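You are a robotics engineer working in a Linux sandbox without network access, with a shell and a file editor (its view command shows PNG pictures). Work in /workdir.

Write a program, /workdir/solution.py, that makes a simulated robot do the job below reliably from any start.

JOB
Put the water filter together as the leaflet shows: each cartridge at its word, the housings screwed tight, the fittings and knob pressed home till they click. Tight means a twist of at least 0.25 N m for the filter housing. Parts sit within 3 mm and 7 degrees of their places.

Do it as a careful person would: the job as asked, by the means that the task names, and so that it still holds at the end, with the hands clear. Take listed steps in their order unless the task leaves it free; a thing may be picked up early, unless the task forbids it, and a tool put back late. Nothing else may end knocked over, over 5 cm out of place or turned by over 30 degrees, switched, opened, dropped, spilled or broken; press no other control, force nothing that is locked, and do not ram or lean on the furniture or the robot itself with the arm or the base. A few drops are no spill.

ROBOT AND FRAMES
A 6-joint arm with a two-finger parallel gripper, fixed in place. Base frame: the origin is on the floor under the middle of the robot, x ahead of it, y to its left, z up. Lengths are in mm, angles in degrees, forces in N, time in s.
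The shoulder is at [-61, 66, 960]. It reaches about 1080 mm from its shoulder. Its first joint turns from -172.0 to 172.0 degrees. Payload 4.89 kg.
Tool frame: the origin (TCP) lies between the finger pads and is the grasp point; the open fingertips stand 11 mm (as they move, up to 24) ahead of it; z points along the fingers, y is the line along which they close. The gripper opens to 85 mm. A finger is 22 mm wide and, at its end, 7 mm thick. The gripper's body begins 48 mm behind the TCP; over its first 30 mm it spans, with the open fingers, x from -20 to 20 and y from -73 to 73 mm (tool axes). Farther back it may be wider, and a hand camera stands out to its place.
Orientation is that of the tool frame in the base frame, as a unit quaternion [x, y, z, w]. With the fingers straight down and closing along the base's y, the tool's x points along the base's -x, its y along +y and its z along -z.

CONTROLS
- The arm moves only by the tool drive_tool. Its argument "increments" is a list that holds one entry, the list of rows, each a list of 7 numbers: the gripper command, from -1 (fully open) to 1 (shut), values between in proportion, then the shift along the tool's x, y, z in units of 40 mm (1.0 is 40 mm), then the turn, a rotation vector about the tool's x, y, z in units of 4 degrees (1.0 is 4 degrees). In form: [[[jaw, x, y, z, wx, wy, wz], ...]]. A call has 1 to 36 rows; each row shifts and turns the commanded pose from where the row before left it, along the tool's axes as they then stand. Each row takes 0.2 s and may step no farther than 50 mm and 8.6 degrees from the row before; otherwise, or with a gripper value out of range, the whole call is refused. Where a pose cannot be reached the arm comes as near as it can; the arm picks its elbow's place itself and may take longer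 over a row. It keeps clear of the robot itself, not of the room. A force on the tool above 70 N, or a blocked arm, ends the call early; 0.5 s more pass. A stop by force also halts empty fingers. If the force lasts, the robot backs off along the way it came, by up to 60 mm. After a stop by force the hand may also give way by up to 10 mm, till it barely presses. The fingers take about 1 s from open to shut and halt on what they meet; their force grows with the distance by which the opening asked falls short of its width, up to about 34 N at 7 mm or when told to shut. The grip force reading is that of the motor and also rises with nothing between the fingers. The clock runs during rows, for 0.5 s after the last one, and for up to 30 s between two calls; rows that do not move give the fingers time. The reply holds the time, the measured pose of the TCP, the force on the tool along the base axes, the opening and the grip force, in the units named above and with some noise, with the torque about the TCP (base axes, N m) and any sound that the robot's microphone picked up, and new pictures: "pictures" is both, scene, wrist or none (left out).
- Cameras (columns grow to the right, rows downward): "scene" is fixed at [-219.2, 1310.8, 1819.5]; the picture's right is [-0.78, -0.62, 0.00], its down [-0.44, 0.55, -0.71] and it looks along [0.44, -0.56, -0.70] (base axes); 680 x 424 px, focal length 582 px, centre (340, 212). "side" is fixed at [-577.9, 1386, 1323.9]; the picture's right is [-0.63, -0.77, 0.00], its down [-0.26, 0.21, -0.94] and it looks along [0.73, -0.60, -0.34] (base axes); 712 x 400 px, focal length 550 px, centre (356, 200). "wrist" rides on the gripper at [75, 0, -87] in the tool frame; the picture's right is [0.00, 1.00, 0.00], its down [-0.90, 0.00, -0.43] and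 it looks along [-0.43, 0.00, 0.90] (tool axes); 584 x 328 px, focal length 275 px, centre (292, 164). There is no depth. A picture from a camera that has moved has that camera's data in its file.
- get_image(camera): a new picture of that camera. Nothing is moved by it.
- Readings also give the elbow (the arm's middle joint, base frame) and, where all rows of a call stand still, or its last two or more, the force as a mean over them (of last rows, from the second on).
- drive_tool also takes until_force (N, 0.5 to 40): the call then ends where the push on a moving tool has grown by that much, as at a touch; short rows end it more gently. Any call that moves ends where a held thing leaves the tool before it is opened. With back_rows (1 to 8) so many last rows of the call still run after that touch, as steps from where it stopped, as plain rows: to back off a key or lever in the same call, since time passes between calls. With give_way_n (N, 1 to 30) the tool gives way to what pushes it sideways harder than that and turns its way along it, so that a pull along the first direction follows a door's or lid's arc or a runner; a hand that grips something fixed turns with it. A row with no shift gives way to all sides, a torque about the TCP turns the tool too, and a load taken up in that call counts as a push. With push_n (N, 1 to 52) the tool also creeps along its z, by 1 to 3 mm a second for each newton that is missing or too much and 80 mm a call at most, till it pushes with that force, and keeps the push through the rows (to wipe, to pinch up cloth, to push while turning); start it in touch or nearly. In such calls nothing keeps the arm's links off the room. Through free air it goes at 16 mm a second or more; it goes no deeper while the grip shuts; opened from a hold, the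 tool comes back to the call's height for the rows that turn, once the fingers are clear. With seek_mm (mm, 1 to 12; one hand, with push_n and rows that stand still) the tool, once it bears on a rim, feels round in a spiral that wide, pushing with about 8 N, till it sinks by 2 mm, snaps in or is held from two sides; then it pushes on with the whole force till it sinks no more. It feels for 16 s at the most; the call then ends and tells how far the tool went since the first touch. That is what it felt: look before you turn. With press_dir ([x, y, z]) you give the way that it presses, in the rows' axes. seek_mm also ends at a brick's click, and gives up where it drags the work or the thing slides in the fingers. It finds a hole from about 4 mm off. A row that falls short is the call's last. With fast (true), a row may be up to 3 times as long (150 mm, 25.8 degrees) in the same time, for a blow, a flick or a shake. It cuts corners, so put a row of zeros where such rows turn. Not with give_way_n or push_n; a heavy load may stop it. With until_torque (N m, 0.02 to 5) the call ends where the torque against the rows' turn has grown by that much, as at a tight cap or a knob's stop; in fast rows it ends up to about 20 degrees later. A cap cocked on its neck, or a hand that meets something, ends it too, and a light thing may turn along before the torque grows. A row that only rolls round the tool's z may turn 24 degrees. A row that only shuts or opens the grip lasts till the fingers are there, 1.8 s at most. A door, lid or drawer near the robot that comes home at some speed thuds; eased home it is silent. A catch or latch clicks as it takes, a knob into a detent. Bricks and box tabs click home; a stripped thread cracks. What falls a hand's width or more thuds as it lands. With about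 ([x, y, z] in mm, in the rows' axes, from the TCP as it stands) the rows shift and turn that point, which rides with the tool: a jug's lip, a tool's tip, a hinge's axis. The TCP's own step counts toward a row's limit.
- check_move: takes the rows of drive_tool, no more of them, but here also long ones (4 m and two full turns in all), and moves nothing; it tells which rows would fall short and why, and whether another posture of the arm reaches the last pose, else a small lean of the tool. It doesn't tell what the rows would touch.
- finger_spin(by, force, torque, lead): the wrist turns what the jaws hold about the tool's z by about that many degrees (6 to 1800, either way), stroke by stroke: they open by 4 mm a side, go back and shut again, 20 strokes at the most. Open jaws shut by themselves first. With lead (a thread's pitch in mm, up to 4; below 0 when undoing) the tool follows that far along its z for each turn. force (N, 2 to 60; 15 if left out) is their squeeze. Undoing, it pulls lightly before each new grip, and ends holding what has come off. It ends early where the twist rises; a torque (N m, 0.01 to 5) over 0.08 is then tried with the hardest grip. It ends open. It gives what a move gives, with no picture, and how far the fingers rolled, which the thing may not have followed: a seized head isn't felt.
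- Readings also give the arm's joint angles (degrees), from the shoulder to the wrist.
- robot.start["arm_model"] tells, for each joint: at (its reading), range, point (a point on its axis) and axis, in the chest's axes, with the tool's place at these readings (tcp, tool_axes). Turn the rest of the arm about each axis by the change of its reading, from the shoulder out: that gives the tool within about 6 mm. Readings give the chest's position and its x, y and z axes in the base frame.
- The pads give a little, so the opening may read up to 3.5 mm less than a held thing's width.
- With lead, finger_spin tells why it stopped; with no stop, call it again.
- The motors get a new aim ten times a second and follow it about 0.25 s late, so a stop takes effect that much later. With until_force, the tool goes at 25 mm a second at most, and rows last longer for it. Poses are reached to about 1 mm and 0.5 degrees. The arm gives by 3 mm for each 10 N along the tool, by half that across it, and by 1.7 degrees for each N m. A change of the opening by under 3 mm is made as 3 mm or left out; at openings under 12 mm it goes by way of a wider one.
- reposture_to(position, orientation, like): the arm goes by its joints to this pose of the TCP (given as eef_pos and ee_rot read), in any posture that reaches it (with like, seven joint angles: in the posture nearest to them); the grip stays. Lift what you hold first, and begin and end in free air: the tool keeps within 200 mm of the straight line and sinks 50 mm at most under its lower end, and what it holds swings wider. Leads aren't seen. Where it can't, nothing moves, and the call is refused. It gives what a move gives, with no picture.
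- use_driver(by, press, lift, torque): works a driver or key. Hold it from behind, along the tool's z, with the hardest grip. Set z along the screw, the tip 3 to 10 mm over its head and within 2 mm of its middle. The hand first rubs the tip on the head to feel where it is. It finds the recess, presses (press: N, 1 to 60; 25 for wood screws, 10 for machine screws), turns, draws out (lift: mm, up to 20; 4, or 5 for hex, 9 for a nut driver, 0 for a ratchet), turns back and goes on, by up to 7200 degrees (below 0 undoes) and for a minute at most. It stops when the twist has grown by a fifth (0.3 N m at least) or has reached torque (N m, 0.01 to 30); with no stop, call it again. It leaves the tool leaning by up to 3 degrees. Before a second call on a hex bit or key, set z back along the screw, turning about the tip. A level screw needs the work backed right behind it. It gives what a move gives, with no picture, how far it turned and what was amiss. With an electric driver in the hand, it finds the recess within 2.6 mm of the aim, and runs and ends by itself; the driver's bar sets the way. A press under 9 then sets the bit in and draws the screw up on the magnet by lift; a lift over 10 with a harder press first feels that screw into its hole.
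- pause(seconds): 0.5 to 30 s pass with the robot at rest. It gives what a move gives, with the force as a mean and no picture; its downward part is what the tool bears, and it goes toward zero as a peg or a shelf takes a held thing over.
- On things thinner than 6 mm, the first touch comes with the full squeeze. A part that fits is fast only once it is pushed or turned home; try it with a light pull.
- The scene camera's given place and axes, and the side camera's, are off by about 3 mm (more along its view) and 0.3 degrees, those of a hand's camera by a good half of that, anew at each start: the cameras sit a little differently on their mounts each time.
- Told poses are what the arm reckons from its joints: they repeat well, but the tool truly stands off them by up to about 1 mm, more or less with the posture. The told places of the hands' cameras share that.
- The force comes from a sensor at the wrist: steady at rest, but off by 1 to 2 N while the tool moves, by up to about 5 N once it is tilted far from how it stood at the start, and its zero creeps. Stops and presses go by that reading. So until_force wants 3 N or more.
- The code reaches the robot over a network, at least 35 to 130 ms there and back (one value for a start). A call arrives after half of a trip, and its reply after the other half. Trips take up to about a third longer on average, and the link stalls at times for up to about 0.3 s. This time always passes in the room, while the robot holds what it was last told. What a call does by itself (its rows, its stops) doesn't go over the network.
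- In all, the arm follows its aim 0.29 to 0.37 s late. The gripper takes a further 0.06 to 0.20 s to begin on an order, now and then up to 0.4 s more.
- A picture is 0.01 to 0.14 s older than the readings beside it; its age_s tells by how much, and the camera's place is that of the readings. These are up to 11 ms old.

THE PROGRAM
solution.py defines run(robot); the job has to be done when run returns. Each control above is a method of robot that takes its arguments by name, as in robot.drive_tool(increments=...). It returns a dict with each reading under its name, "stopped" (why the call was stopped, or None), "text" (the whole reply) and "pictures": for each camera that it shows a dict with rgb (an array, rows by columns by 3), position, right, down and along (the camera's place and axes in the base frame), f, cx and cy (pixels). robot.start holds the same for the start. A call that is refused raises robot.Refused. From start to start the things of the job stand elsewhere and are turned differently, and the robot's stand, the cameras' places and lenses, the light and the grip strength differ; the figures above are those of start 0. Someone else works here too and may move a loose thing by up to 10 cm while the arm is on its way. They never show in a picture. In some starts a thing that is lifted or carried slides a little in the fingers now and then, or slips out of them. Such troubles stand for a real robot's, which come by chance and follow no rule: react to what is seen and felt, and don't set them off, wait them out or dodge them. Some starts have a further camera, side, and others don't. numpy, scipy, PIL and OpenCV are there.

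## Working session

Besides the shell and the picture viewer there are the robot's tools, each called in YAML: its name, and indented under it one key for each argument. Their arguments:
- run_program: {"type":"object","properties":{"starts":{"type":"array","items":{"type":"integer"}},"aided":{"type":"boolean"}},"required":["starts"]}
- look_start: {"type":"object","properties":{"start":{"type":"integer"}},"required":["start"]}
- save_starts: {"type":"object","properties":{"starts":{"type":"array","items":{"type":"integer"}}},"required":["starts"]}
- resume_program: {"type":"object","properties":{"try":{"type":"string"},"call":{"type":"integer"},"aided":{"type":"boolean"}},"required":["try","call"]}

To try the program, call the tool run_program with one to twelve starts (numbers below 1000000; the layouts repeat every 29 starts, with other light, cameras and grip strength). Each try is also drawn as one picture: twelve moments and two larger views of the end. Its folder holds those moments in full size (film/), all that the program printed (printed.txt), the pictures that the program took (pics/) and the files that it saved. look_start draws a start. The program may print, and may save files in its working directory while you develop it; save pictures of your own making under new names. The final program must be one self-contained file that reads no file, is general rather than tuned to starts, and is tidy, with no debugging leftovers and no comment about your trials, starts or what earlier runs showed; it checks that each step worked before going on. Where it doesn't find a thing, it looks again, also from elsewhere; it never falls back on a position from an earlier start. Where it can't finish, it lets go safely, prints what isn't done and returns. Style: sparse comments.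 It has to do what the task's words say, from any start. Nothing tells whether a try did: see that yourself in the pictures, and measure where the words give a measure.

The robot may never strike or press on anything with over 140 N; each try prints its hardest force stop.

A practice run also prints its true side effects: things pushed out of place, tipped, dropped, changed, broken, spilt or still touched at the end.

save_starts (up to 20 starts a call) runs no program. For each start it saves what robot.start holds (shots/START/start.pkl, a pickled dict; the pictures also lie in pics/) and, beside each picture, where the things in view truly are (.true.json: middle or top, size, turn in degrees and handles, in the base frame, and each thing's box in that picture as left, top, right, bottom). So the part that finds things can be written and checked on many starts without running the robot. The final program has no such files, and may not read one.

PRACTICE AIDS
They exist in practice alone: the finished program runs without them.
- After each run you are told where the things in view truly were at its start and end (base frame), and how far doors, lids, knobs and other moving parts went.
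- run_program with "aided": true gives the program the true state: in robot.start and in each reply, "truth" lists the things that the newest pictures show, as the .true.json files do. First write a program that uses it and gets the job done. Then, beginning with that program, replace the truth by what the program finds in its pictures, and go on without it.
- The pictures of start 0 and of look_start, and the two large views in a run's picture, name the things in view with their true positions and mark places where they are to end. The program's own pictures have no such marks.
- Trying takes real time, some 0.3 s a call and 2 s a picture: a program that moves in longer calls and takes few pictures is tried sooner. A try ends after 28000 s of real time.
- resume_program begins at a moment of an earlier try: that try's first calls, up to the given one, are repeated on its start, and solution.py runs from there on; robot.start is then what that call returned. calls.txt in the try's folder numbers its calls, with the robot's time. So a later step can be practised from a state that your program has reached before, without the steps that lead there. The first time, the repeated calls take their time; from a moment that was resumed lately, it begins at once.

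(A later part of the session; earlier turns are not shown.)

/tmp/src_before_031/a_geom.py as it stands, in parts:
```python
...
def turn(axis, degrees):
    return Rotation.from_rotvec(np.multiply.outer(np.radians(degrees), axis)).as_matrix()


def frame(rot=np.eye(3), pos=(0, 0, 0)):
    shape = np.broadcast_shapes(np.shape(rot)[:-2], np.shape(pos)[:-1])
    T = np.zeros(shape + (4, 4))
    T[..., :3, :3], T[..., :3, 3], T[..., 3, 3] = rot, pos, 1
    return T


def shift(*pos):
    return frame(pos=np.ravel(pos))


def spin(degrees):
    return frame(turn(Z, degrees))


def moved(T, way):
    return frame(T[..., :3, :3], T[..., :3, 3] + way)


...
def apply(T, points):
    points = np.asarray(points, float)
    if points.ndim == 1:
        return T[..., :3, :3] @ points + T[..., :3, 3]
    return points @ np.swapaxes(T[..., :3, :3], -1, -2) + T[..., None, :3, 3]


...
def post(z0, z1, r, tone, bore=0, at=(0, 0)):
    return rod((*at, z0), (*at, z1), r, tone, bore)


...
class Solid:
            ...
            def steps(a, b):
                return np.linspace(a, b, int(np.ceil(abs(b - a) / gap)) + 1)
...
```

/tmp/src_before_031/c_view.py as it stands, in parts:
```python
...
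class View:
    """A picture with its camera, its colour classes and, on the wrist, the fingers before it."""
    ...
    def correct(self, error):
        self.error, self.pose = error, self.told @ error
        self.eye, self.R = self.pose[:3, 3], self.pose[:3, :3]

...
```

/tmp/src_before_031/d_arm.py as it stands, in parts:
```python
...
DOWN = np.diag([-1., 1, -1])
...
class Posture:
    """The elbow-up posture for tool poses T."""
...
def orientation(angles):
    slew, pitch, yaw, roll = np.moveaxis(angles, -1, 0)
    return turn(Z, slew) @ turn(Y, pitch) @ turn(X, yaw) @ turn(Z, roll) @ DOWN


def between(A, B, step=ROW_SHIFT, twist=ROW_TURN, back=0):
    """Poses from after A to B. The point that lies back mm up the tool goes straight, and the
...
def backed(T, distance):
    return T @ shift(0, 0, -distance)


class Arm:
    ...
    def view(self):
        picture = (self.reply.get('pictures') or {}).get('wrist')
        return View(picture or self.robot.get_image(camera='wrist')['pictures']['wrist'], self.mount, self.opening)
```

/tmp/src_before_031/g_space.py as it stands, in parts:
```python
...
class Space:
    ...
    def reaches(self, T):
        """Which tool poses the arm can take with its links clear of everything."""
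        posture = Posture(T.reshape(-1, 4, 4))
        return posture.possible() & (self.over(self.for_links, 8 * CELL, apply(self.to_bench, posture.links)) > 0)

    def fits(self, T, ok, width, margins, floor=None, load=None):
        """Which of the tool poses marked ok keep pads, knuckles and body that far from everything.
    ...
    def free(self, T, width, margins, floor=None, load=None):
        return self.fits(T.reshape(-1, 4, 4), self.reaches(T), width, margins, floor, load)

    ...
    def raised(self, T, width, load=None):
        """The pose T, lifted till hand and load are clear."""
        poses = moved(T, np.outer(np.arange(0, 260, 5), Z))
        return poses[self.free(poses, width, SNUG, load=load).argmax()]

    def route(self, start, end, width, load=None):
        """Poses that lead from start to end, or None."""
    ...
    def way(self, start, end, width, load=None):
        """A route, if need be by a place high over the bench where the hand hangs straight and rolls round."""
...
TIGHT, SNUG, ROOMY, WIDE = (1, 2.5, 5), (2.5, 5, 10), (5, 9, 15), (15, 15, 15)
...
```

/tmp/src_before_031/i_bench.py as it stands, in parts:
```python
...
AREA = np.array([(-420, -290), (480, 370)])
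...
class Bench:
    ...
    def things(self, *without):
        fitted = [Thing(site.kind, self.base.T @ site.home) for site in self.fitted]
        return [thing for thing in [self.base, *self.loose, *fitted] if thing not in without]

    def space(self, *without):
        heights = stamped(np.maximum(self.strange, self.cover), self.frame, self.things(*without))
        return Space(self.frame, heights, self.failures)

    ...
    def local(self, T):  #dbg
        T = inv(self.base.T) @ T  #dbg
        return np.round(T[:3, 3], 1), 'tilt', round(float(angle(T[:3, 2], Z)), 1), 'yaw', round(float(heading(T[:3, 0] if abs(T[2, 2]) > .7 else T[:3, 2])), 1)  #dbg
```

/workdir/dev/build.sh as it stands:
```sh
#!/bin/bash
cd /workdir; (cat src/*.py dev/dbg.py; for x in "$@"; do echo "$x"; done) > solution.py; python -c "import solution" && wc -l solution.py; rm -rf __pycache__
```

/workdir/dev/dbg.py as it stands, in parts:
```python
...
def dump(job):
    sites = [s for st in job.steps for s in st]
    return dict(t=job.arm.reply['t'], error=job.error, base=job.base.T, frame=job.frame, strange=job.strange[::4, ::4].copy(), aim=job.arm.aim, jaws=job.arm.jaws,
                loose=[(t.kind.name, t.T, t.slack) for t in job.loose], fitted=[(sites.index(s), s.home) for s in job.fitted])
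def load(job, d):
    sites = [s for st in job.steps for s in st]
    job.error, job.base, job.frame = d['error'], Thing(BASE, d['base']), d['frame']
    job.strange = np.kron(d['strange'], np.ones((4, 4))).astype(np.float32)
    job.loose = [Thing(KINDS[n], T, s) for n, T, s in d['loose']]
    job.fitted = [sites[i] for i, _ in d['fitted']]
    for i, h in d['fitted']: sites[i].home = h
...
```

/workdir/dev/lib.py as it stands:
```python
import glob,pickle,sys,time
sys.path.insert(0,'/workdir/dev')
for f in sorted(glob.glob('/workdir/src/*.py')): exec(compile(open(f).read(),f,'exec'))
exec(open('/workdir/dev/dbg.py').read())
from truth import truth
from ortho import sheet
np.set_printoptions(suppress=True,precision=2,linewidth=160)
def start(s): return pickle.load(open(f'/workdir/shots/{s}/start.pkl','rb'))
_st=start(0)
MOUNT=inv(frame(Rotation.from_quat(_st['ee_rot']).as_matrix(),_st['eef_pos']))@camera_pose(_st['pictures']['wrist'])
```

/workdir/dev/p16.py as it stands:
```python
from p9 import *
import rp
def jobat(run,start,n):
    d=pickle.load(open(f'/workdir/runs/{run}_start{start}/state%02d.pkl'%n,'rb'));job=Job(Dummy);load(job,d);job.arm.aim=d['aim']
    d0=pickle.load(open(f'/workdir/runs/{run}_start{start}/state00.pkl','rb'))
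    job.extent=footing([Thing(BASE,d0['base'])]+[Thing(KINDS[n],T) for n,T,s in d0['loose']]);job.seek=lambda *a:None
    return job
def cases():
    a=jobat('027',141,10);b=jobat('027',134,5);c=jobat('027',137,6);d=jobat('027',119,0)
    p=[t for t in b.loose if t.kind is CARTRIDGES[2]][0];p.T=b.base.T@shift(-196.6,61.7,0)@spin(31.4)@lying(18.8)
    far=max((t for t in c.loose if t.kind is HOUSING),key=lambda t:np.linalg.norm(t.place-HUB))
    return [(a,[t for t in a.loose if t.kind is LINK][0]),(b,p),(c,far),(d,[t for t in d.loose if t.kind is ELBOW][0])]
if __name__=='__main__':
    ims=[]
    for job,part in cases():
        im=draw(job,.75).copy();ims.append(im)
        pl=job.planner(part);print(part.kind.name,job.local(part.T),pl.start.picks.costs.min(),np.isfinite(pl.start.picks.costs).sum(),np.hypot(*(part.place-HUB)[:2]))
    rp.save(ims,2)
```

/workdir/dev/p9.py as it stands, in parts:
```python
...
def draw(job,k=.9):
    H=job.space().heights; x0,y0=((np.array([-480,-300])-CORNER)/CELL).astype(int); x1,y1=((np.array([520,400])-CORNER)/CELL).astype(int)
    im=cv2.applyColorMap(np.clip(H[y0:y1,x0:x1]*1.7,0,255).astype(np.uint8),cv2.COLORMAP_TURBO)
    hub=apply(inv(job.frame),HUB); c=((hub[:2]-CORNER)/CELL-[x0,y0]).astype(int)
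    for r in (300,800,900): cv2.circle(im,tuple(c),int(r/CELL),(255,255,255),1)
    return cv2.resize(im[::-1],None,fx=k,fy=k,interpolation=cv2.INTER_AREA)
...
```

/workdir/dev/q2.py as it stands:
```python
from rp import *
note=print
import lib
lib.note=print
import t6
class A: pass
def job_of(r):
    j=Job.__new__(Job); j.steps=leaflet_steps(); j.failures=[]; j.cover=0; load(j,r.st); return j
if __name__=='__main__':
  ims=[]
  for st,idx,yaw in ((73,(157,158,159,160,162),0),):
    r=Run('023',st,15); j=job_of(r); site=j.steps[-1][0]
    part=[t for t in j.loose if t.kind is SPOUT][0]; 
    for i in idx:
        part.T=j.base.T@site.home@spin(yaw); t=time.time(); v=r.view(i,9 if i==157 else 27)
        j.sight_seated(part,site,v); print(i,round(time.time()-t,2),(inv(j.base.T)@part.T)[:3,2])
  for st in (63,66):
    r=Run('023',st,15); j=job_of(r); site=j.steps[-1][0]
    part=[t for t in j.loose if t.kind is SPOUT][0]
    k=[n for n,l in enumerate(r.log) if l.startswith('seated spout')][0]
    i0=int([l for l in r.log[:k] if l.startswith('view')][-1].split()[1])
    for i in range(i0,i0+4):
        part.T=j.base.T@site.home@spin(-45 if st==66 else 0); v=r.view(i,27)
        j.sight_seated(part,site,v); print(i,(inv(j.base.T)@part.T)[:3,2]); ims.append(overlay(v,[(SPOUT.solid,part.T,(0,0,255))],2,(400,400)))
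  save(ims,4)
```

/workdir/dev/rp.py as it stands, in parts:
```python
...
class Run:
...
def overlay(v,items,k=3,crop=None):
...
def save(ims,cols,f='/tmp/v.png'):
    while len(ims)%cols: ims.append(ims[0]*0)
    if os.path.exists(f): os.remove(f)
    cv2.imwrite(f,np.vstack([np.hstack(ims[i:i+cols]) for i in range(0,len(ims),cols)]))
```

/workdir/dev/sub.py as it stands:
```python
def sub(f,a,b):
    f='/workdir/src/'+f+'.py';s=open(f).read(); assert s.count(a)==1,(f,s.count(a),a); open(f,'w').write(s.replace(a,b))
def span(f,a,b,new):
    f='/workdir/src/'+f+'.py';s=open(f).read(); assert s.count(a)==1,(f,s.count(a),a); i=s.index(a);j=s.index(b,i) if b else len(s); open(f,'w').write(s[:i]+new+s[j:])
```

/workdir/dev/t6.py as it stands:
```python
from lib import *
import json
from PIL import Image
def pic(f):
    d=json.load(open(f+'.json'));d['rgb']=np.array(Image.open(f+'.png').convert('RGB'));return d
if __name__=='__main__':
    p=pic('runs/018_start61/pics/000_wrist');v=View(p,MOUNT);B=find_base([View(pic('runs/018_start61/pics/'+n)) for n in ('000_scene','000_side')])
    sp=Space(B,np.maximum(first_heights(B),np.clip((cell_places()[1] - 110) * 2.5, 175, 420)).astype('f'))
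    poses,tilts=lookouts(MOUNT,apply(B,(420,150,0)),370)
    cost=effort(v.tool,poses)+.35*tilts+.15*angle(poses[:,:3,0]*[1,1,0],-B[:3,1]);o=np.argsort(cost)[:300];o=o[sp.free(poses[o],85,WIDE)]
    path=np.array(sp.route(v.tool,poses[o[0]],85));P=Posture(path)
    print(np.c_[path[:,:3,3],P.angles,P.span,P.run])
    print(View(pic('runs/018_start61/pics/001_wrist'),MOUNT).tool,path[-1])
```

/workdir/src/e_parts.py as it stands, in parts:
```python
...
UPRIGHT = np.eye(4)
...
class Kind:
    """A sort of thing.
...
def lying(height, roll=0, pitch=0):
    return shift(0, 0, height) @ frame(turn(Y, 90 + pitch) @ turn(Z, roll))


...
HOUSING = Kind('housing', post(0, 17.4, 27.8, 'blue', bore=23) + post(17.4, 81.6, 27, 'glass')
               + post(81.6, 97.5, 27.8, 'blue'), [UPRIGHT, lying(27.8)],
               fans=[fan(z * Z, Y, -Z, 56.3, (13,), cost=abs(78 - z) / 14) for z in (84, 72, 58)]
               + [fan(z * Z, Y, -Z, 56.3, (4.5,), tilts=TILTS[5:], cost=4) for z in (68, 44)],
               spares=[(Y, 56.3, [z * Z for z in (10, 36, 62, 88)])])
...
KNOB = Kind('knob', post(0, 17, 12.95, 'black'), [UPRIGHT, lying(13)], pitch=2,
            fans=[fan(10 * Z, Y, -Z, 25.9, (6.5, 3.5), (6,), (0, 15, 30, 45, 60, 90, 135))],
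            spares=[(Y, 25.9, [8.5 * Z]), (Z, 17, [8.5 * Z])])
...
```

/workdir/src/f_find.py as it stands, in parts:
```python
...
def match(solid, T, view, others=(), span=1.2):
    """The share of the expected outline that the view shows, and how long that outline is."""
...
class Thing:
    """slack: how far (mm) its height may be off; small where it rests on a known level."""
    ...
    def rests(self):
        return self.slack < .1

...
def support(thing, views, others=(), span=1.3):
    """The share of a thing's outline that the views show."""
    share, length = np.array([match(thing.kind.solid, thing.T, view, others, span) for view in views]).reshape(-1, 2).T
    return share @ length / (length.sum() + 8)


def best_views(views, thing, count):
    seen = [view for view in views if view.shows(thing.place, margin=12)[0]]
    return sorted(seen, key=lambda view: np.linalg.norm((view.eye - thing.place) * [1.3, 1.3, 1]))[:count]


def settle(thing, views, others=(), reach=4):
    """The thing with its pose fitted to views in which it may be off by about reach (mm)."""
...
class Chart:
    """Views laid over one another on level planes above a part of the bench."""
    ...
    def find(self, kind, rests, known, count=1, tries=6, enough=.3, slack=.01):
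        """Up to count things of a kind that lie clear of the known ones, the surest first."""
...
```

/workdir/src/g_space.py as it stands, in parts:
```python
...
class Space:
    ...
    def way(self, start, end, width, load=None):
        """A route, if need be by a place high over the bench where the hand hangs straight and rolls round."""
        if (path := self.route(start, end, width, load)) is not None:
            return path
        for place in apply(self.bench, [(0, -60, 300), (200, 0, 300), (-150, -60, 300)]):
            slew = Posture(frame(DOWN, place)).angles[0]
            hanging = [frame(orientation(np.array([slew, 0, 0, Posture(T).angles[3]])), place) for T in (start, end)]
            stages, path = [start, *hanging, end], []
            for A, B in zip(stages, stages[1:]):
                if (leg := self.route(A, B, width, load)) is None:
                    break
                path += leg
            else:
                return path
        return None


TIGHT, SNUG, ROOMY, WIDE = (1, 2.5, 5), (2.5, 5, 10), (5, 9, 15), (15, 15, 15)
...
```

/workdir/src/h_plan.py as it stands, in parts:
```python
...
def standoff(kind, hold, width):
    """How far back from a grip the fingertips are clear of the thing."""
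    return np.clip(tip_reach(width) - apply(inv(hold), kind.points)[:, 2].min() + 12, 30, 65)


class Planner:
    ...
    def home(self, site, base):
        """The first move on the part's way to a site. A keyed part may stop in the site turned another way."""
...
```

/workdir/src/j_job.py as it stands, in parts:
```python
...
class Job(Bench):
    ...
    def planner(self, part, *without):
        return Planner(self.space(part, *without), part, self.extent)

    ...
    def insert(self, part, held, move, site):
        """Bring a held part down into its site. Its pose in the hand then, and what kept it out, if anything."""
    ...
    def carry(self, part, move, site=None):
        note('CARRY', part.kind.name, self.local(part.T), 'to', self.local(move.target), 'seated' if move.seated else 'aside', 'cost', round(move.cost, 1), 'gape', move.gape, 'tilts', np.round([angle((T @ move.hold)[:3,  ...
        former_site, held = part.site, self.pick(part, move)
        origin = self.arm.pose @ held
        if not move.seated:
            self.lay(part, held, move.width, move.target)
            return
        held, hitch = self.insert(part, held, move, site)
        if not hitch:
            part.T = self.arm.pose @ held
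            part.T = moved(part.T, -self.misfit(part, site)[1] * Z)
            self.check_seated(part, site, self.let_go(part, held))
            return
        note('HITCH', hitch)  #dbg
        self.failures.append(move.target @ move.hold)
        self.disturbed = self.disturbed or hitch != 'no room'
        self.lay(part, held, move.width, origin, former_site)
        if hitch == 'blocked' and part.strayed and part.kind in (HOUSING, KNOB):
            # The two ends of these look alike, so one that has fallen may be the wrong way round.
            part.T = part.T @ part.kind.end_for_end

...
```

View /tmp/v291.png

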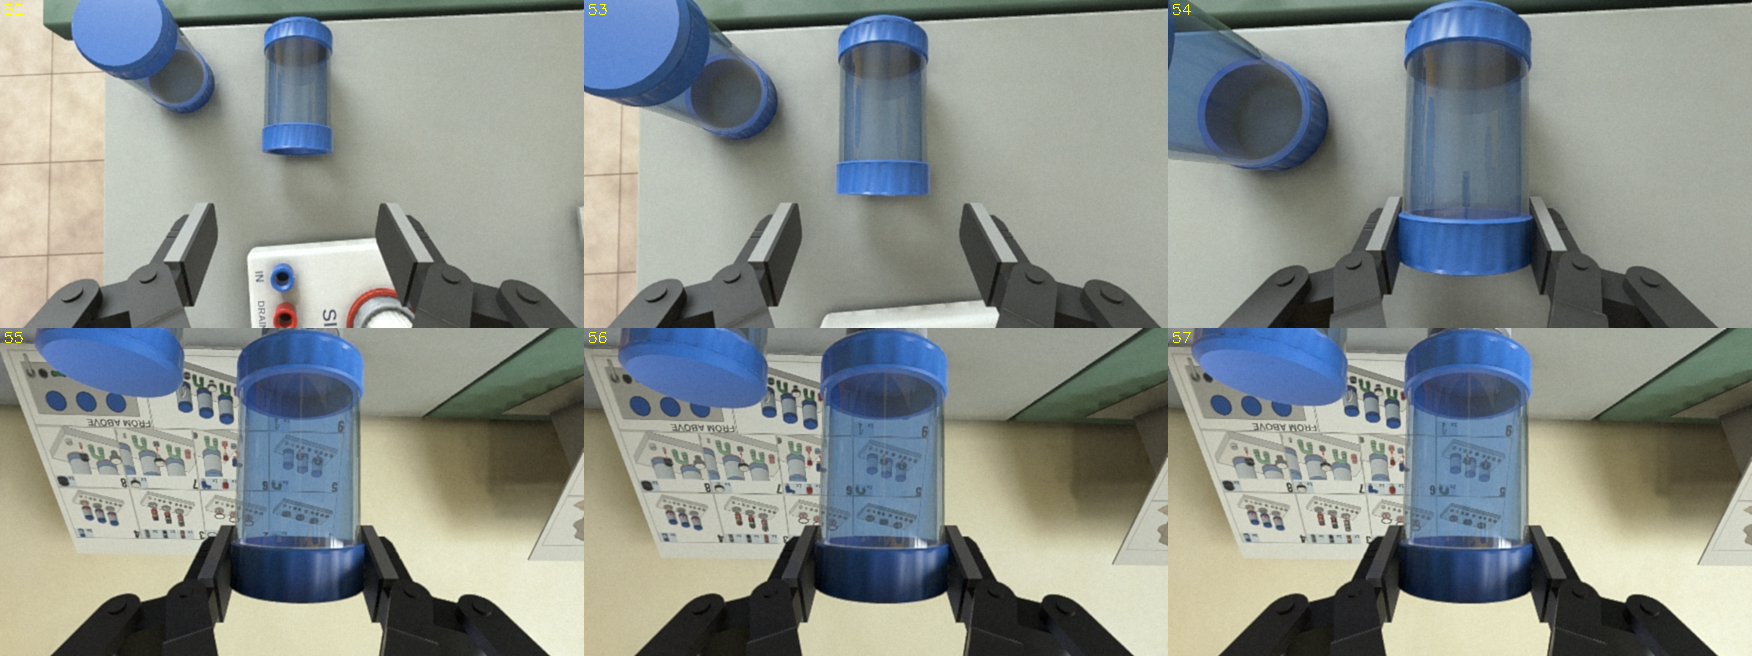

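View /tmp/v.png

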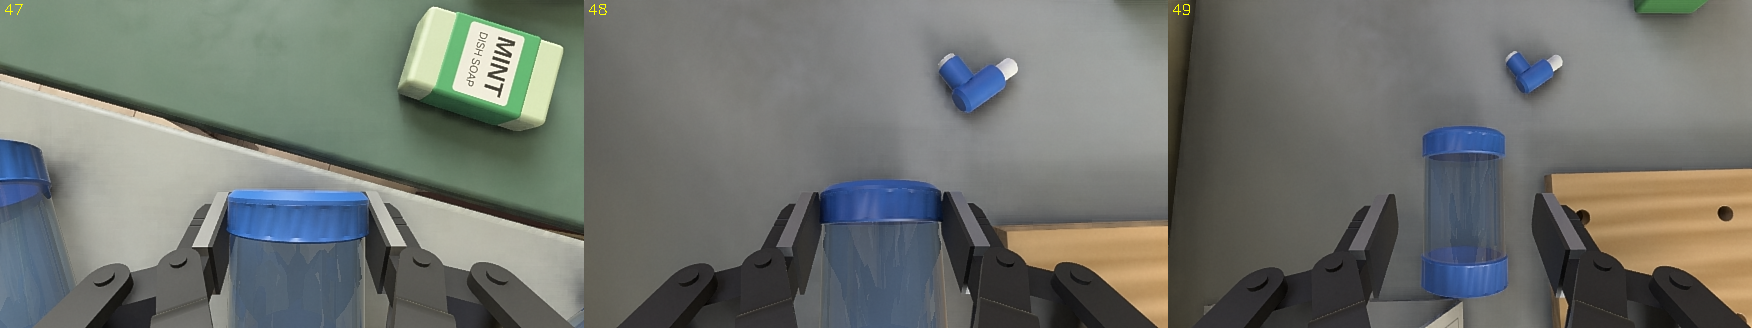

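```bash
cd /workdir/dev; cat p9.py | head -30; cat > s6.py <<'E'
from p16 import *
j=jobat('031',290,6); r=rp.Run('031',290,6)
hs=[t for t in j.loose if t.kind is HOUSING]
for h in hs: print(j.local(h.T))
p=[h for h in hs if abs(j.local(h.T)[0][1])<20][0]
p.T=j.base.T@shift(226.5,202.5,27.8)@spin(0)@frame(turn(Y,90))
v=r.view(49,63); j.arm.aim=v.tool; j.arm.opening=63
q=[h for h in hs if abs(j.local(h.T)[0][1]-147)<20][0]
site=j.steps[2][0]
m=j.planner(q).home(site,j.base.T); print(m.cost)
sp=j.space(); near=standoff(HOUSING,m.hold,m.width)
for back in (near+60,near):
    pose=backed(q.T@m.hold,back); print('back',back,sp.free(pose,m.gape,SNUG),sp.free(pose,m.gape,TIGHT),Posture(pose).angles,Posture(pose).span)
    print(' way',sp.way(j.arm.aim,pose,63) is not None)
    for place in apply(sp.bench, [(0, -60, 300), (200, 0, 300), (-150, -60, 300)]):
        slew = Posture(frame(DOWN, place)).angles[0]
        hanging = [frame(orientation(np.array([slew, 0, 0, Posture(T).angles[3]])), place) for T in (j.arm.aim, pose)]
        st=[j.arm.aim,*hanging,pose]; print('  ',[sp.route(a,b,63) is not None for a,b in zip(st,st[1:])])
print('start',Posture(j.arm.aim).angles,[sp.free(j.arm.aim,63,M) for M in (TIGHT,SNUG,WIDE)], sp.raised(j.arm.aim,63)[2,3]-j.arm.aim[2,3], j.local(j.arm.aim))
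print([ (dz,bool(sp.free(moved(j.arm.aim,dz*Z),63,TIGHT)[0]),bool(sp.reaches(moved(j.arm.aim,dz*Z))[0])) for dz in range(0,260,30)])
rp.save([draw(j,.9)],1)
E
OMP_NUM_THREADS=1 python3 s6.py
```

```text
from p1 import *
def draw(job,k=.9):
    H=job.space().heights; x0,y0=((np.array([-480,-300])-CORNER)/CELL).astype(int); x1,y1=((np.array([520,400])-CORNER)/CELL).astype(int)
    im=cv2.applyColorMap(np.clip(H[y0:y1,x0:x1]*1.7,0,255).astype(np.uint8),cv2.COLORMAP_TURBO)
    hub=apply(inv(job.frame),HUB); c=((hub[:2]-CORNER)/CELL-[x0,y0]).astype(int)
    for r in (300,800,900): cv2.circle(im,tuple(c),int(r/CELL),(255,255,255),1)
    return cv2.resize(im[::-1],None,fx=k,fy=k,interpolation=cv2.INTER_AREA)
if __name__=='__main__':
    import rp
    ims=[]
    for n in eval(sys.argv[1]):
        job=plan_all(n); im=draw(job,.75).copy(); cv2.putText(im,str(n),(3,14),0,.5,(0,255,255),1); ims.append(im)
        print('hub',apply(inv(job.frame),HUB).round(),[(t.kind.name[:4],apply(inv(job.frame),t.place).round().tolist(),round(float(np.hypot(*(t.place-HUB)[:2])))) for t in job.loose if t.kind is HOUSING])
    rp.save(ims,2)
(array([-329.4, -170.6,   27.4]), 'tilt', 89.9, 'yaw', 36.6)
(array([-265.8,   -0.7,   27.6]), 'tilt', 90.0, 'yaw', -162.8)
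(array([-350.5,  147. ,   27.9]), 'tilt', 90.0, 'yaw', -39.3)
4.760901888763566
back 115.82550622520756 [ True] [ True] [ 54.33 -29.88  -2.21  -4.02] 683.235811686203
 way False
   [False, True, True]
   [False, True, True]
   [False, True, True]
back 55.82550622520757 [ True] [ True] [ 54.16 -29.89  -2.13  -3.88] 709.0422294782434
 way False
   [False, True, True]
   [False, True, True]
   [False, True, True]
start [ 25.13  13.75 -28.34  61.84] [array([False]), array([False]), array([False])] 0.0 (array([271.2, 202.5, 104.9]), 'tilt', 148.8, 'yaw', 1.3)
[(0, False, False), (30, False, False), (60, False, False), (90, False, False), (120, False, False), (150, False, False), (180, False, False), (210, False, False), (240, False, False)]
```

View /tmp/v.png

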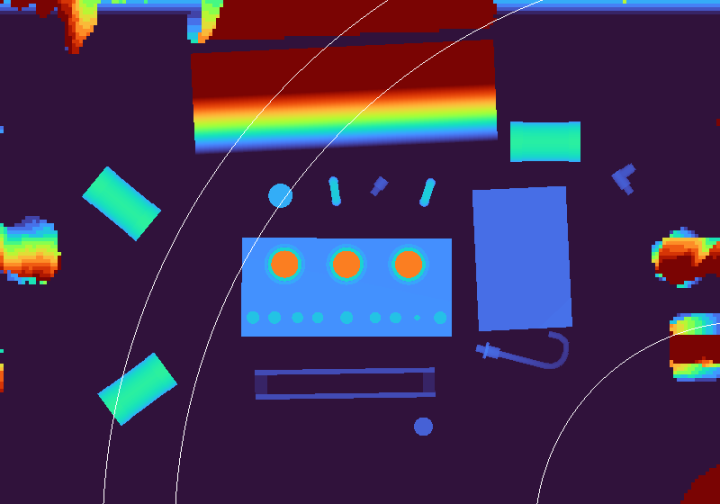

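```bash
cd /workdir; cat > /tmp/ed3.py <<'E'
import sys; sys.path.insert(0,'/workdir/dev')
from sub import *
sub('g_space','''            return path
        for place in apply(self.bench''','''            return path
        if not self.reaches(start)[0]:
            return self.way_out(start, end, width, load)
        for place in apply(self.bench''')
sub('g_space','''                return path
        return None

''','''                return path
        return None

    def way_out(self, start, end, width, load):
        """A route from a pose in which the links are nearer to things than they should be."""
        for reach, lift, degrees in itertools.product((20, 50, 100), (5, 25, 60), range(0, 360, 45)):
            top = moved(start, lift * Z)
            leg = between(top, moved(top, reach * turn(Z, degrees) @ X), 12)
            if self.reaches(leg[-1])[0] and self.fits(leg, np.ones(len(leg), bool), width, SNUG, load=load).all():
                path = self.way(leg[-1], end, width, load)
                return path and [*between(start, top, 12), *leg, *path]
        return None

''')
E
python3 /tmp/ed3.py; dev/build.sh; cd dev; OMP_NUM_THREADS=1 python3 s6.py | grep way; cat > s7.py <<'E'
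from q2 import *
import glob,pickle
out=[]
for d in sorted(glob.glob('/workdir/runs/0[23][0-9]_start*')):
    run,st=d.split('/')[-1].split('_start')
    if int(run)<22 or not os.path.exists(d+'/state06.pkl') or not glob.glob(d+'/pics/*wrist.png'): continue
    try: r=Run(run,st,6)
    except Exception as e: print(d,e); continue
    for n,l in enumerate(r.log):
        m=re.match(r"CARRY housing \(array\(\[(.*?)\]\), 'tilt', ([\d.]+), 'yaw', ([-\d.]+)\).*(seated|aside) cost",l)
        if not m or abs(float(m[2])-90)>3: continue
        T=r.base@shift(*map(float,m[1].split(',')))@spin(float(m[3]))@frame(turn(Y,90))
        vs=[];res='?'
        for k in r.log[n+1:]:
            if k.startswith('view'): v=int(k.split()[1])
            if k.startswith('confirm housing') and res=='?': vs.append(v)
            if k.startswith('held'): vs.append(v); res='h'
            if k.startswith('in '): res='ok'; break
            if k.startswith('HITCH b'): res='bad'; break
            if k.startswith(('CARRY','seek','dropped')): break
        if res in('ok','bad') and len(vs)>=2: out.append((run,st,res,T,[r.files[r.map[v]] for v in vs],r.st['error']))
pickle.dump(out,open('/tmp/hous.pkl','wb')); print(len(out),[(o[0],o[1]) for o in out if o[2]=='bad'])
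E
OMP_NUM_THREADS=1 python3 s7.py; cat > s8.py <<'E'
from q2 import *
import pickle
D=pickle.load(open('/tmp/hous.pkl','rb')); ims=[]
for run,st,res,T,fs,err in D[2::6][:8]:
    v=View(pic(fs[-2]),MOUNT,74); v.correct(err); t=settle(Thing(HOUSING,T),[v])
    ims.append(overlay(v,[(HOUSING.solid,t.T,(0,0,255))],3,(440,620)))
save(ims,4)
E
OMP_NUM_THREADS=1 python3 s8.py
```

```text
2528 solution.py
 way True
 way True
68 [('031', '291'), ('031', '291'), ('031', '291'), ('031', '291'), ('031', '291'), ('031', '291'), ('031', '291'), ('031', '291'), ('031', '291'), ('031', '291')]
```

View /tmp/v.png

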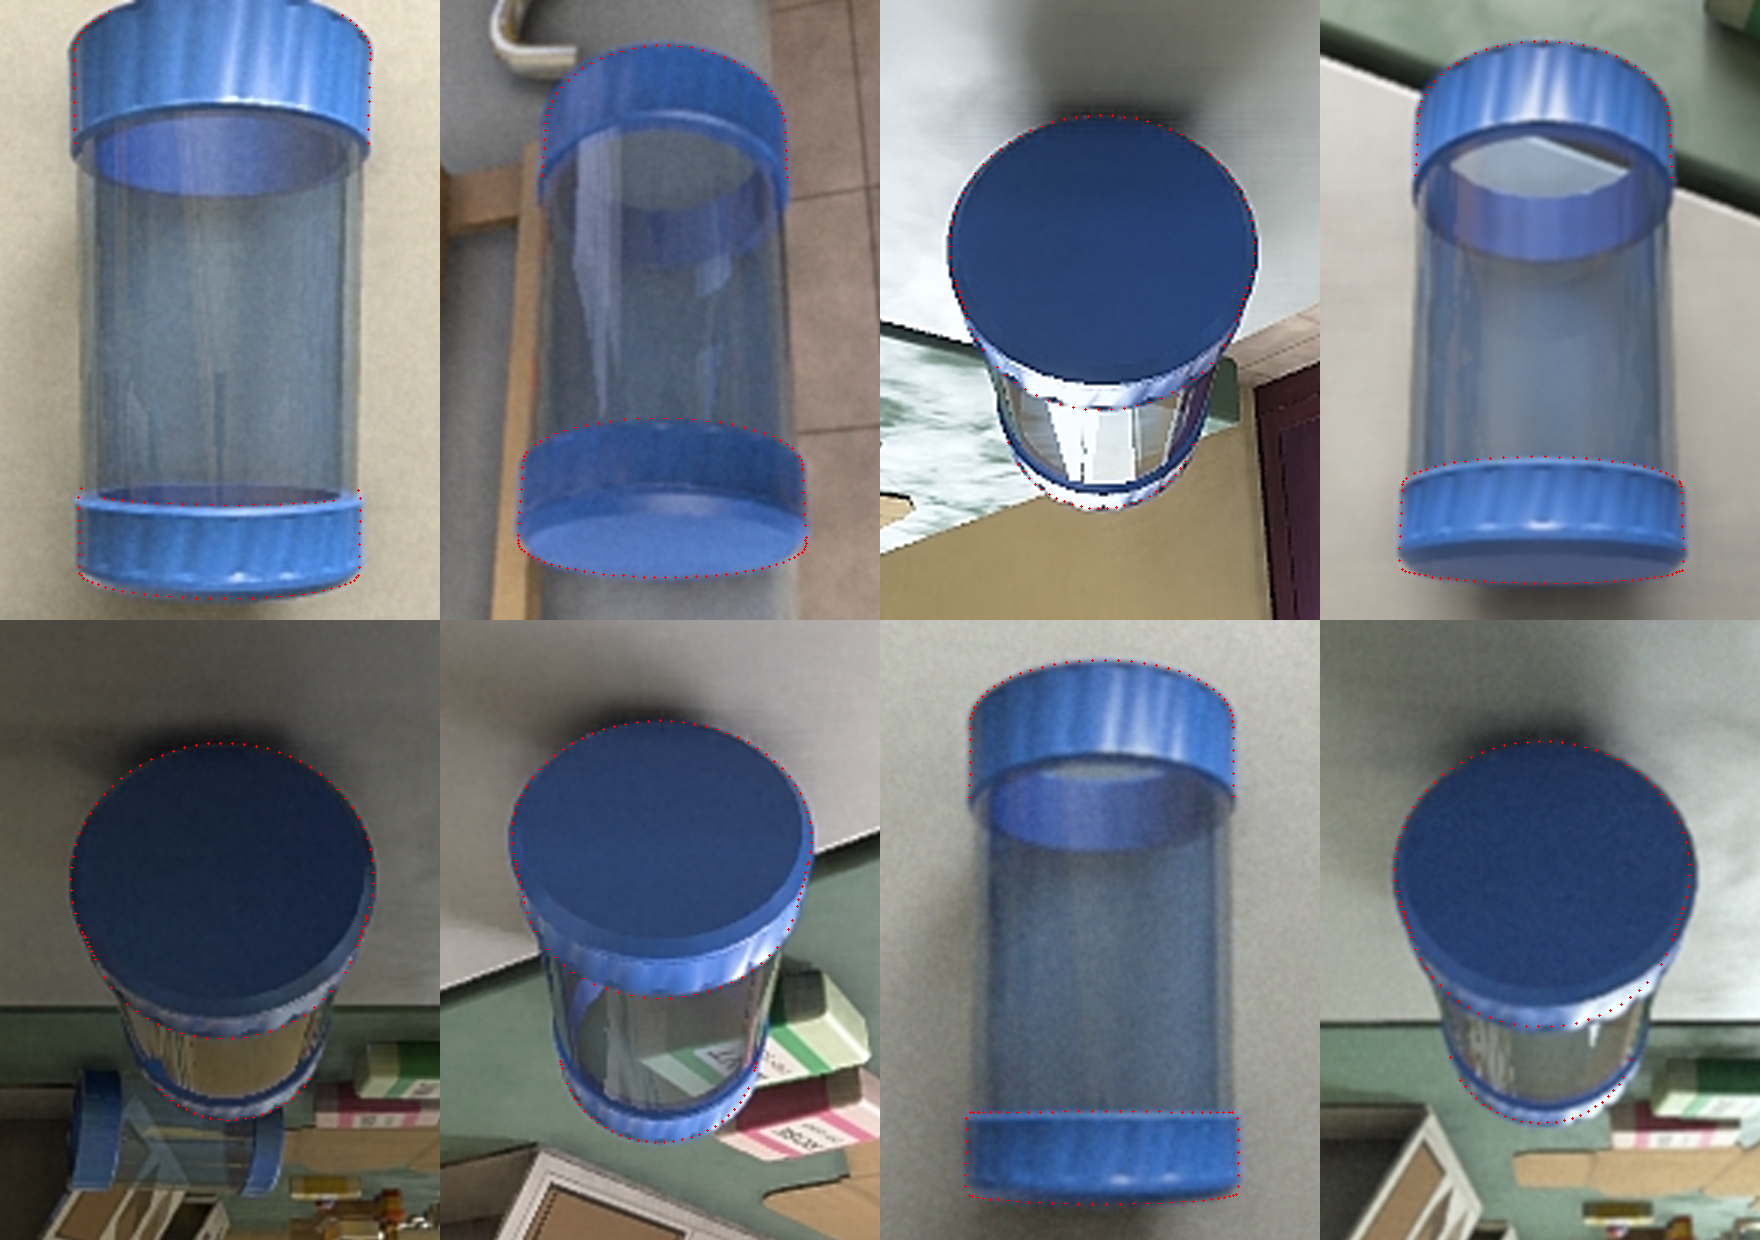

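```bash
cd /workdir/dev; cat > s9.py <<'E'
from q2 import *
import pickle
D=pickle.load(open('/tmp/hous.pkl','rb'))
H2=Kind('housing', post(0, 17.4, 27.8, 'blue', bore=23) + post(17.4, 81.6, 27, 'glass') + post(81.6, 95, 27.9, 'blue')+post(95,96.6,27,'blue')+post(96.6,98,25.6,'blue'), [UPRIGHT, lying(27.8)],fans=HOUSING.fans)
res={0:[],1:[]}
for run,st,ok,T,fs,err in D[:58]+D[58::3]:
    if ok=='bad': T=T@HOUSING.end_for_end
    vs=[View(pic(f),MOUNT,74) for f in fs[:-1][-2:]]
    for v in vs: v.correct(err)
    for i,K in enumerate((HOUSING,H2)):
        s=[support(settle(settle(Thing(K,S),vs),vs,(),2),vs,(),.9) for S in (T,T@K.end_for_end)]
        res[i].append((round(s[0]-s[1],2),st+'*'*(ok=='bad')))
for i in res: print(sorted(res[i])[:16], np.median([r[0] for r in res[i]]),[r for r in res[i] if '*' in r[1]])
E
OMP_NUM_THREADS=1 python3 s9.py | sed 's/np.float64//g'
```

```text
[((-0.07), '291*'), ((-0.07), '291*'), ((-0.01), '291*'), ((0.01), '212'), ((0.01), '293'), ((0.01), '311'), ((0.02), '293'), ((0.02), '294'), ((0.03), '291*'), ((0.04), '210'), ((0.04), '293'), ((0.05), '209'), ((0.05), '224'), ((0.05), '291*'), ((0.06), '130'), ((0.06), '210')] 0.09 [((0.05), '291*'), ((-0.07), '291*'), ((0.07), '291*'), ((0.08), '291*'), ((0.06), '291*'), ((-0.07), '291*'), ((0.08), '291*'), ((-0.01), '291*'), ((0.03), '291*'), ((0.09), '291*')]
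[((-0.07), '291*'), ((-0.06), '291*'), ((-0.02), '293'), ((0.03), '311'), ((0.04), '291*'), ((0.05), '291*'), ((0.07), '291*'), ((0.08), '293'), ((0.1), '291'), ((0.11), '291*'), ((0.11), '293'), ((0.12), '130'), ((0.12), '132'), ((0.12), '224'), ((0.13), '203'), ((0.13), '291*')] 0.19 [((0.04), '291*'), ((-0.07), '291*'), ((0.11), '291*'), ((0.16), '291*'), ((0.05), '291*'), ((-0.06), '291*'), ((0.15), '291*'), ((0.07), '291*'), ((0.13), '291*'), ((0.13), '291*')]
```

```bash
cd /workdir/dev; cat > s10.py <<'E'
from q2 import *
import pickle
D=pickle.load(open('/tmp/hous.pkl','rb'))
data=[]
for run,st,ok,T,fs,err in D[:58:2]+D[58::5]:
    if ok=='bad': T=T@HOUSING.end_for_end
    vs=[View(pic(f),MOUNT,74) for f in fs[:-1][-2:]]
    for v in vs: v.correct(err)
    data.append((T,vs))
def ev(c,a,b,top,r):
    K=Kind('housing', post(0, c, 27.8, 'blue', bore=23) + post(c, a, 27, 'glass') + post(a, b, 27.8, 'blue')+post(b,top,r,'blue'), [UPRIGHT, lying(27.8)],fans=HOUSING.fans)
    s=np.array([[support(settle(settle(Thing(K,S),vs),vs,(),2),vs,(),.9) for S in (T,T@K.end_for_end)] for T,vs in data])
    d=s[:,0]-s[:,1]; print(c,a,b,top,r,s[:,0].mean().round(3),d.mean().round(3),np.sort(d)[:3].round(2),flush=True)
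for p in [(17.4,81.6,97.4,97.5,27.8),(17.4,81.6,95.5,97.5,25.6),(17.4,81.6,95.5,98,25.6),(17.4,81.6,95.5,98.5,25.6),(17.4,81.6,94.8,98,25.6),(17.4,81.6,96.2,98,25.6),(17.4,81.6,95.5,98,24.6),(17.4,81.6,95.5,98,26.3),(17.4,82.1,95.5,98,25.6),(17.4,81.1,95.5,98,25.6)]: ev(*p)
E
OMP_NUM_THREADS=1 python3 s10.py | sed 's/np.float64//g'
```

```text
17.4 81.6 97.4 97.5 27.8 0.538 0.104 [-0.16 -0.13 -0.  ]
17.4 81.6 95.5 97.5 25.6 0.524 0.147 [-0.07 -0.07  0.04]
17.4 81.6 95.5 98 25.6 0.534 0.168 [-0.07 -0.06  0.01]
17.4 81.6 95.5 98.5 25.6 0.538 0.165 [-0.05 -0.05  0.09]
17.4 81.6 94.8 98 25.6 0.518 0.163 [-0.04 -0.04 -0.  ]
17.4 81.6 96.2 98 25.6 0.548 0.16 [-0.07 -0.07 -0.04]
17.4 81.6 95.5 98 24.6 0.525 0.15 [-0.08 -0.07  0.03]
17.4 81.6 95.5 98 26.3 0.542 0.164 [-0.05 -0.03  0.03]
17.4 82.1 95.5 98 25.6 0.536 0.17 [-0.07 -0.05  0.02]
17.4 81.1 95.5 98 25.6 0.522 0.155 [-0.07 -0.06 -0.05]
```

```bash
cd /workdir; cat > /tmp/ed4.py <<'E'
import sys; sys.path.insert(0,'/workdir/dev')
from sub import *
sub('e_parts','''post(17.4, 81.6, 27, 'glass')
               + post(81.6, 97.5, 27.8, 'blue'), [UPRIGHT, lying(27.8)],''','''post(17.4, 81.9, 27, 'glass')
               + post(81.9, 95.8, 27.8, 'blue') + post(95.8, 98.2, 26, 'blue'), [UPRIGHT, lying(27.8)],''')
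sub('j_job','''        if hitch == 'blocked' and part.strayed and part.kind in (HOUSING, KNOB):
            # The two ends of these look alike, so one that has fallen may be the wrong way round.''','''        if hitch == 'blocked' and (part.kind is HOUSING or part.kind is KNOB and part.strayed):
            # The two ends of these look alike, so it may have been taken the wrong way round.''')
E
python3 /tmp/ed4.py; grep -n "97\.5\|81\.6" src/*.py | cut -c1-140; sed -n '/^class Outline/,$p' src/c_view.py
```

```text
src/j_job.py:469:            top = apply(self.base.T @ site.home, (97.5 - 21 + tip_reach(width) - min(turned / 180, 6)) * Z)
class Outline:
    """The edges that a solid at pose T should show in a view."""

    def __init__(self, view, solid, T, others=()):
        self.view = view
        points = apply(T, solid.outline(apply(inv(T), view.eye)))
        uv = view.project(points)
        index = np.flatnonzero(view.inside(uv, 3))
        points, uv = points[index], uv[index]
        run = view.project(points + .1 * solid.runs[index] @ T[:3, :3].T) - uv
        normal = unit(run[:, ::-1] * [1, -1])
        reach = np.linalg.norm(points - view.eye, axis=1)
        keep = np.linalg.norm(run, axis=1) > .02 * view.f / reach
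        rays = view.rays(np.vstack([uv - .3 * normal, uv + .3 * normal, uv - 1.6 * normal, uv + 1.6 * normal]))
        depth, piece = (x.reshape(4, -1) for x in view.cast(solid, T, rays))
        play = 4 + .8 * np.abs(solid.limb[index])
        mine = (piece[:2] == solid.owner[index]) & (np.abs(depth[:2] - reach) < play)
        flip = mine[1] & ~mine[0]
        tone = solid.tone[piece]
        inner, outer = np.where(flip, tone[3], tone[2]), np.where(flip, tone[2], tone[3])
        keep &= (mine[0] ^ mine[1]) & (tone[0] != tone[1]) & (inner != outer) & (inner > 0)
        keep &= (tone[0] == tone[2]) & (tone[1] == tone[3]) & (inner != TONE['glass'])
        keep &= depth[:2].min(0) > reach - play
        normal[flip] *= -1
        keep = np.flatnonzero(keep)
        rays = view.rays(np.vstack([uv[keep] - 2 * normal[keep], uv[keep] + 2 * normal[keep]]))
        keep = keep[view.screened(rays, others).reshape(2, -1).min(0) > reach[keep]]
        self.index, self.points, self.uv, self.normal = index[keep], points[keep], uv[keep], normal[keep]
        self.inner, self.outer = inner[keep], outer[keep]
        self.zoom = view.zoom(reach[keep].mean()) if len(keep) else 1

    def __len__(self):
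        return len(self.index)

    def evidence(self, uv):
        """How much each place (points by places by 2) looks like its edge, and the contrast there."""
        view, n = self.view, self.normal[:, None]
        step = sample(view.colour, uv - .7 * n) - sample(view.colour, uv + .7 * n)
        contrast = np.sqrt(np.sum(step ** 2, -1)) / view.level
        within, without = uv - 1.7 * n, uv + 1.7 * n
        suits, spills = view.tone_at(self.inner, within), view.tone_at(self.inner, without)
        beyond = view.tone_at(self.outer, without)
        rise = sample(view.light, within) - sample(view.light, without)
        sign = np.sign(BRIGHTNESS[self.inner] - BRIGHTNESS[self.outer])[:, None]
        vivid, vivid_beyond = VIVID[self.inner][:, None], VIVID[self.outer][:, None]
        gate = np.where(vivid, np.clip(suits - spills * (self.outer != TONE['hole'])[:, None], 0, 1),
                        suits * np.where(vivid_beyond | (sign == 0), 1, ramp(sign * rise, -.02, .08)))
        gate = gate * (.3 + .7 * beyond)
        busy = np.isin(self.inner, (TONE['metal'], TONE['paper']))
        if busy.any():
            step = sample(view.colour, without[busy]) - sample(view.colour, uv[busy] + 3.2 * n[busy])
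            gate[busy] /= 1 + np.sum(step ** 2, -1) / (.1 * view.level) ** 2
        if TONE['paper'] in self.inner:
            gate *= .3 + .7 * sample(view.bare, uv + 9 * n)
        return gate * contrast ** 2 / (contrast ** 2 + .1 ** 2), contrast

    def search(self, span):
        """For each point: where along its normal the edge lies, and how sure that is."""
        span = span * self.zoom
        s = np.arange(-np.ceil(span) - .5, np.ceil(span) + .6, .5)
        strength, contrast = self.evidence(self.uv[:, None] + s[:, None] * self.normal[:, None])
        left, mid, right = contrast[:, :-2], contrast[:, 1:-1], contrast[:, 2:]
        strength = strength[:, 1:-1] * ((mid >= left) & (mid > right))
        k = np.argmax(strength * (mid + .02) ** .25 * np.exp(-.5 * (s[1:-1] / span) ** 2), 1)
        i = np.arange(len(k))
        fine = .25 * (left - right)[i, k] / np.minimum((left - 2 * mid + right)[i, k], -1e-6)
        return s[1:-1][k] + np.clip(fine, -.3, .3), strength[i, k]

    def rates(self):
        """How the edge's place (px) changes as each point moves (mm)."""
        view = self.view
        p = (self.points - view.eye) @ view.R
        g = np.column_stack([self.normal, -np.sum(self.normal * p[:, :2], 1) / p[:, 2]])
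        return (g * (view.f / p[:, 2:])) @ view.R.T
```

```bash
cd /workdir; dev/build.sh; cd dev; cat > s11.py <<'E'
from q2 import *
for run,st in (('031',291),('031',290),('031',311),('031',304),('031',306),('031',294),('030',293),('030',308),('030',315),('030',317)):
    r=Run(run,st,0); j=job_of(r)
    n=[k for k,l in enumerate(r.log) if l.startswith('survey')][0]
    idx=[int(l.split()[1]) for l in r.log[:n] if l.startswith('view')][-12:]
    views=[r.view(i,85) for i in idx]
    known=[t for t in j.things() if not t.kind.fans]
    found=Chart(views,j.frame,*AREA).find(HOUSING,HOUSING.rests[:2],known,3); out=[]
    for t in found:
        old=min((o for o in j.loose if o.kind is HOUSING),key=lambda o:np.linalg.norm(o.place-t.place))
        near=best_views(views,t,4); f=settle(Thing(HOUSING,t.T@HOUSING.end_for_end),near,(),4.7)
        out.append((round(t.share,2),round(support(f,near),2),'lying' if abs(t.T[2,2])<.5 else 'up',round(float(old.T[:3,2]@t.T[:3,2]))))
    print(st,out,flush=True)
E
OMP_NUM_THREADS=1 python3 s11.py | sed 's/np.float64//g'
```

```text
2528 solution.py
291 [((0.73), (0.42), 'up', 1), ((0.58), (0.55), 'lying', -1), ((0.59), (0.5), 'lying', 1)]
290 [((0.77), (0.64), 'lying', 1), ((0.76), (0.65), 'lying', 1), ((0.69), (0.56), 'lying', 1)]
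311 [((0.64), (0.58), 'lying', 1), ((0.54), (0.46), 'lying', 1), ((0.44), (0.37), 'lying', 1)]
304 [((0.61), (0.53), 'lying', 1), ((0.62), (0.51), 'lying', 1), ((0.5), (0.4), 'lying', 1)]
306 [((0.57), (0.51), 'lying', 1), ((0.55), (0.49), 'lying', 1), ((0.55), (0.35), 'up', 1)]
294 [((0.74), (0.49), 'up', 1), ((0.64), (0.52), 'lying', 1), ((0.65), (0.51), 'lying', 1)]
293 [((0.69), (0.58), 'lying', 1), ((0.73), (0.67), 'lying', 1), ((0.63), (0.54), 'lying', 1)]
308 [((0.75), (0.48), 'up', 1), ((0.7), (0.44), 'up', 1), ((0.63), (0.39), 'up', 1)]
315 [((0.67), (0.51), 'lying', 1), ((0.61), (0.53), 'lying', 1), ((0.59), (0.42), 'lying', 1)]
317 [((0.74), (0.42), 'up', 1), ((0.65), (0.61), 'lying', 1), ((0.58), (0.53), 'lying', 1)]
```

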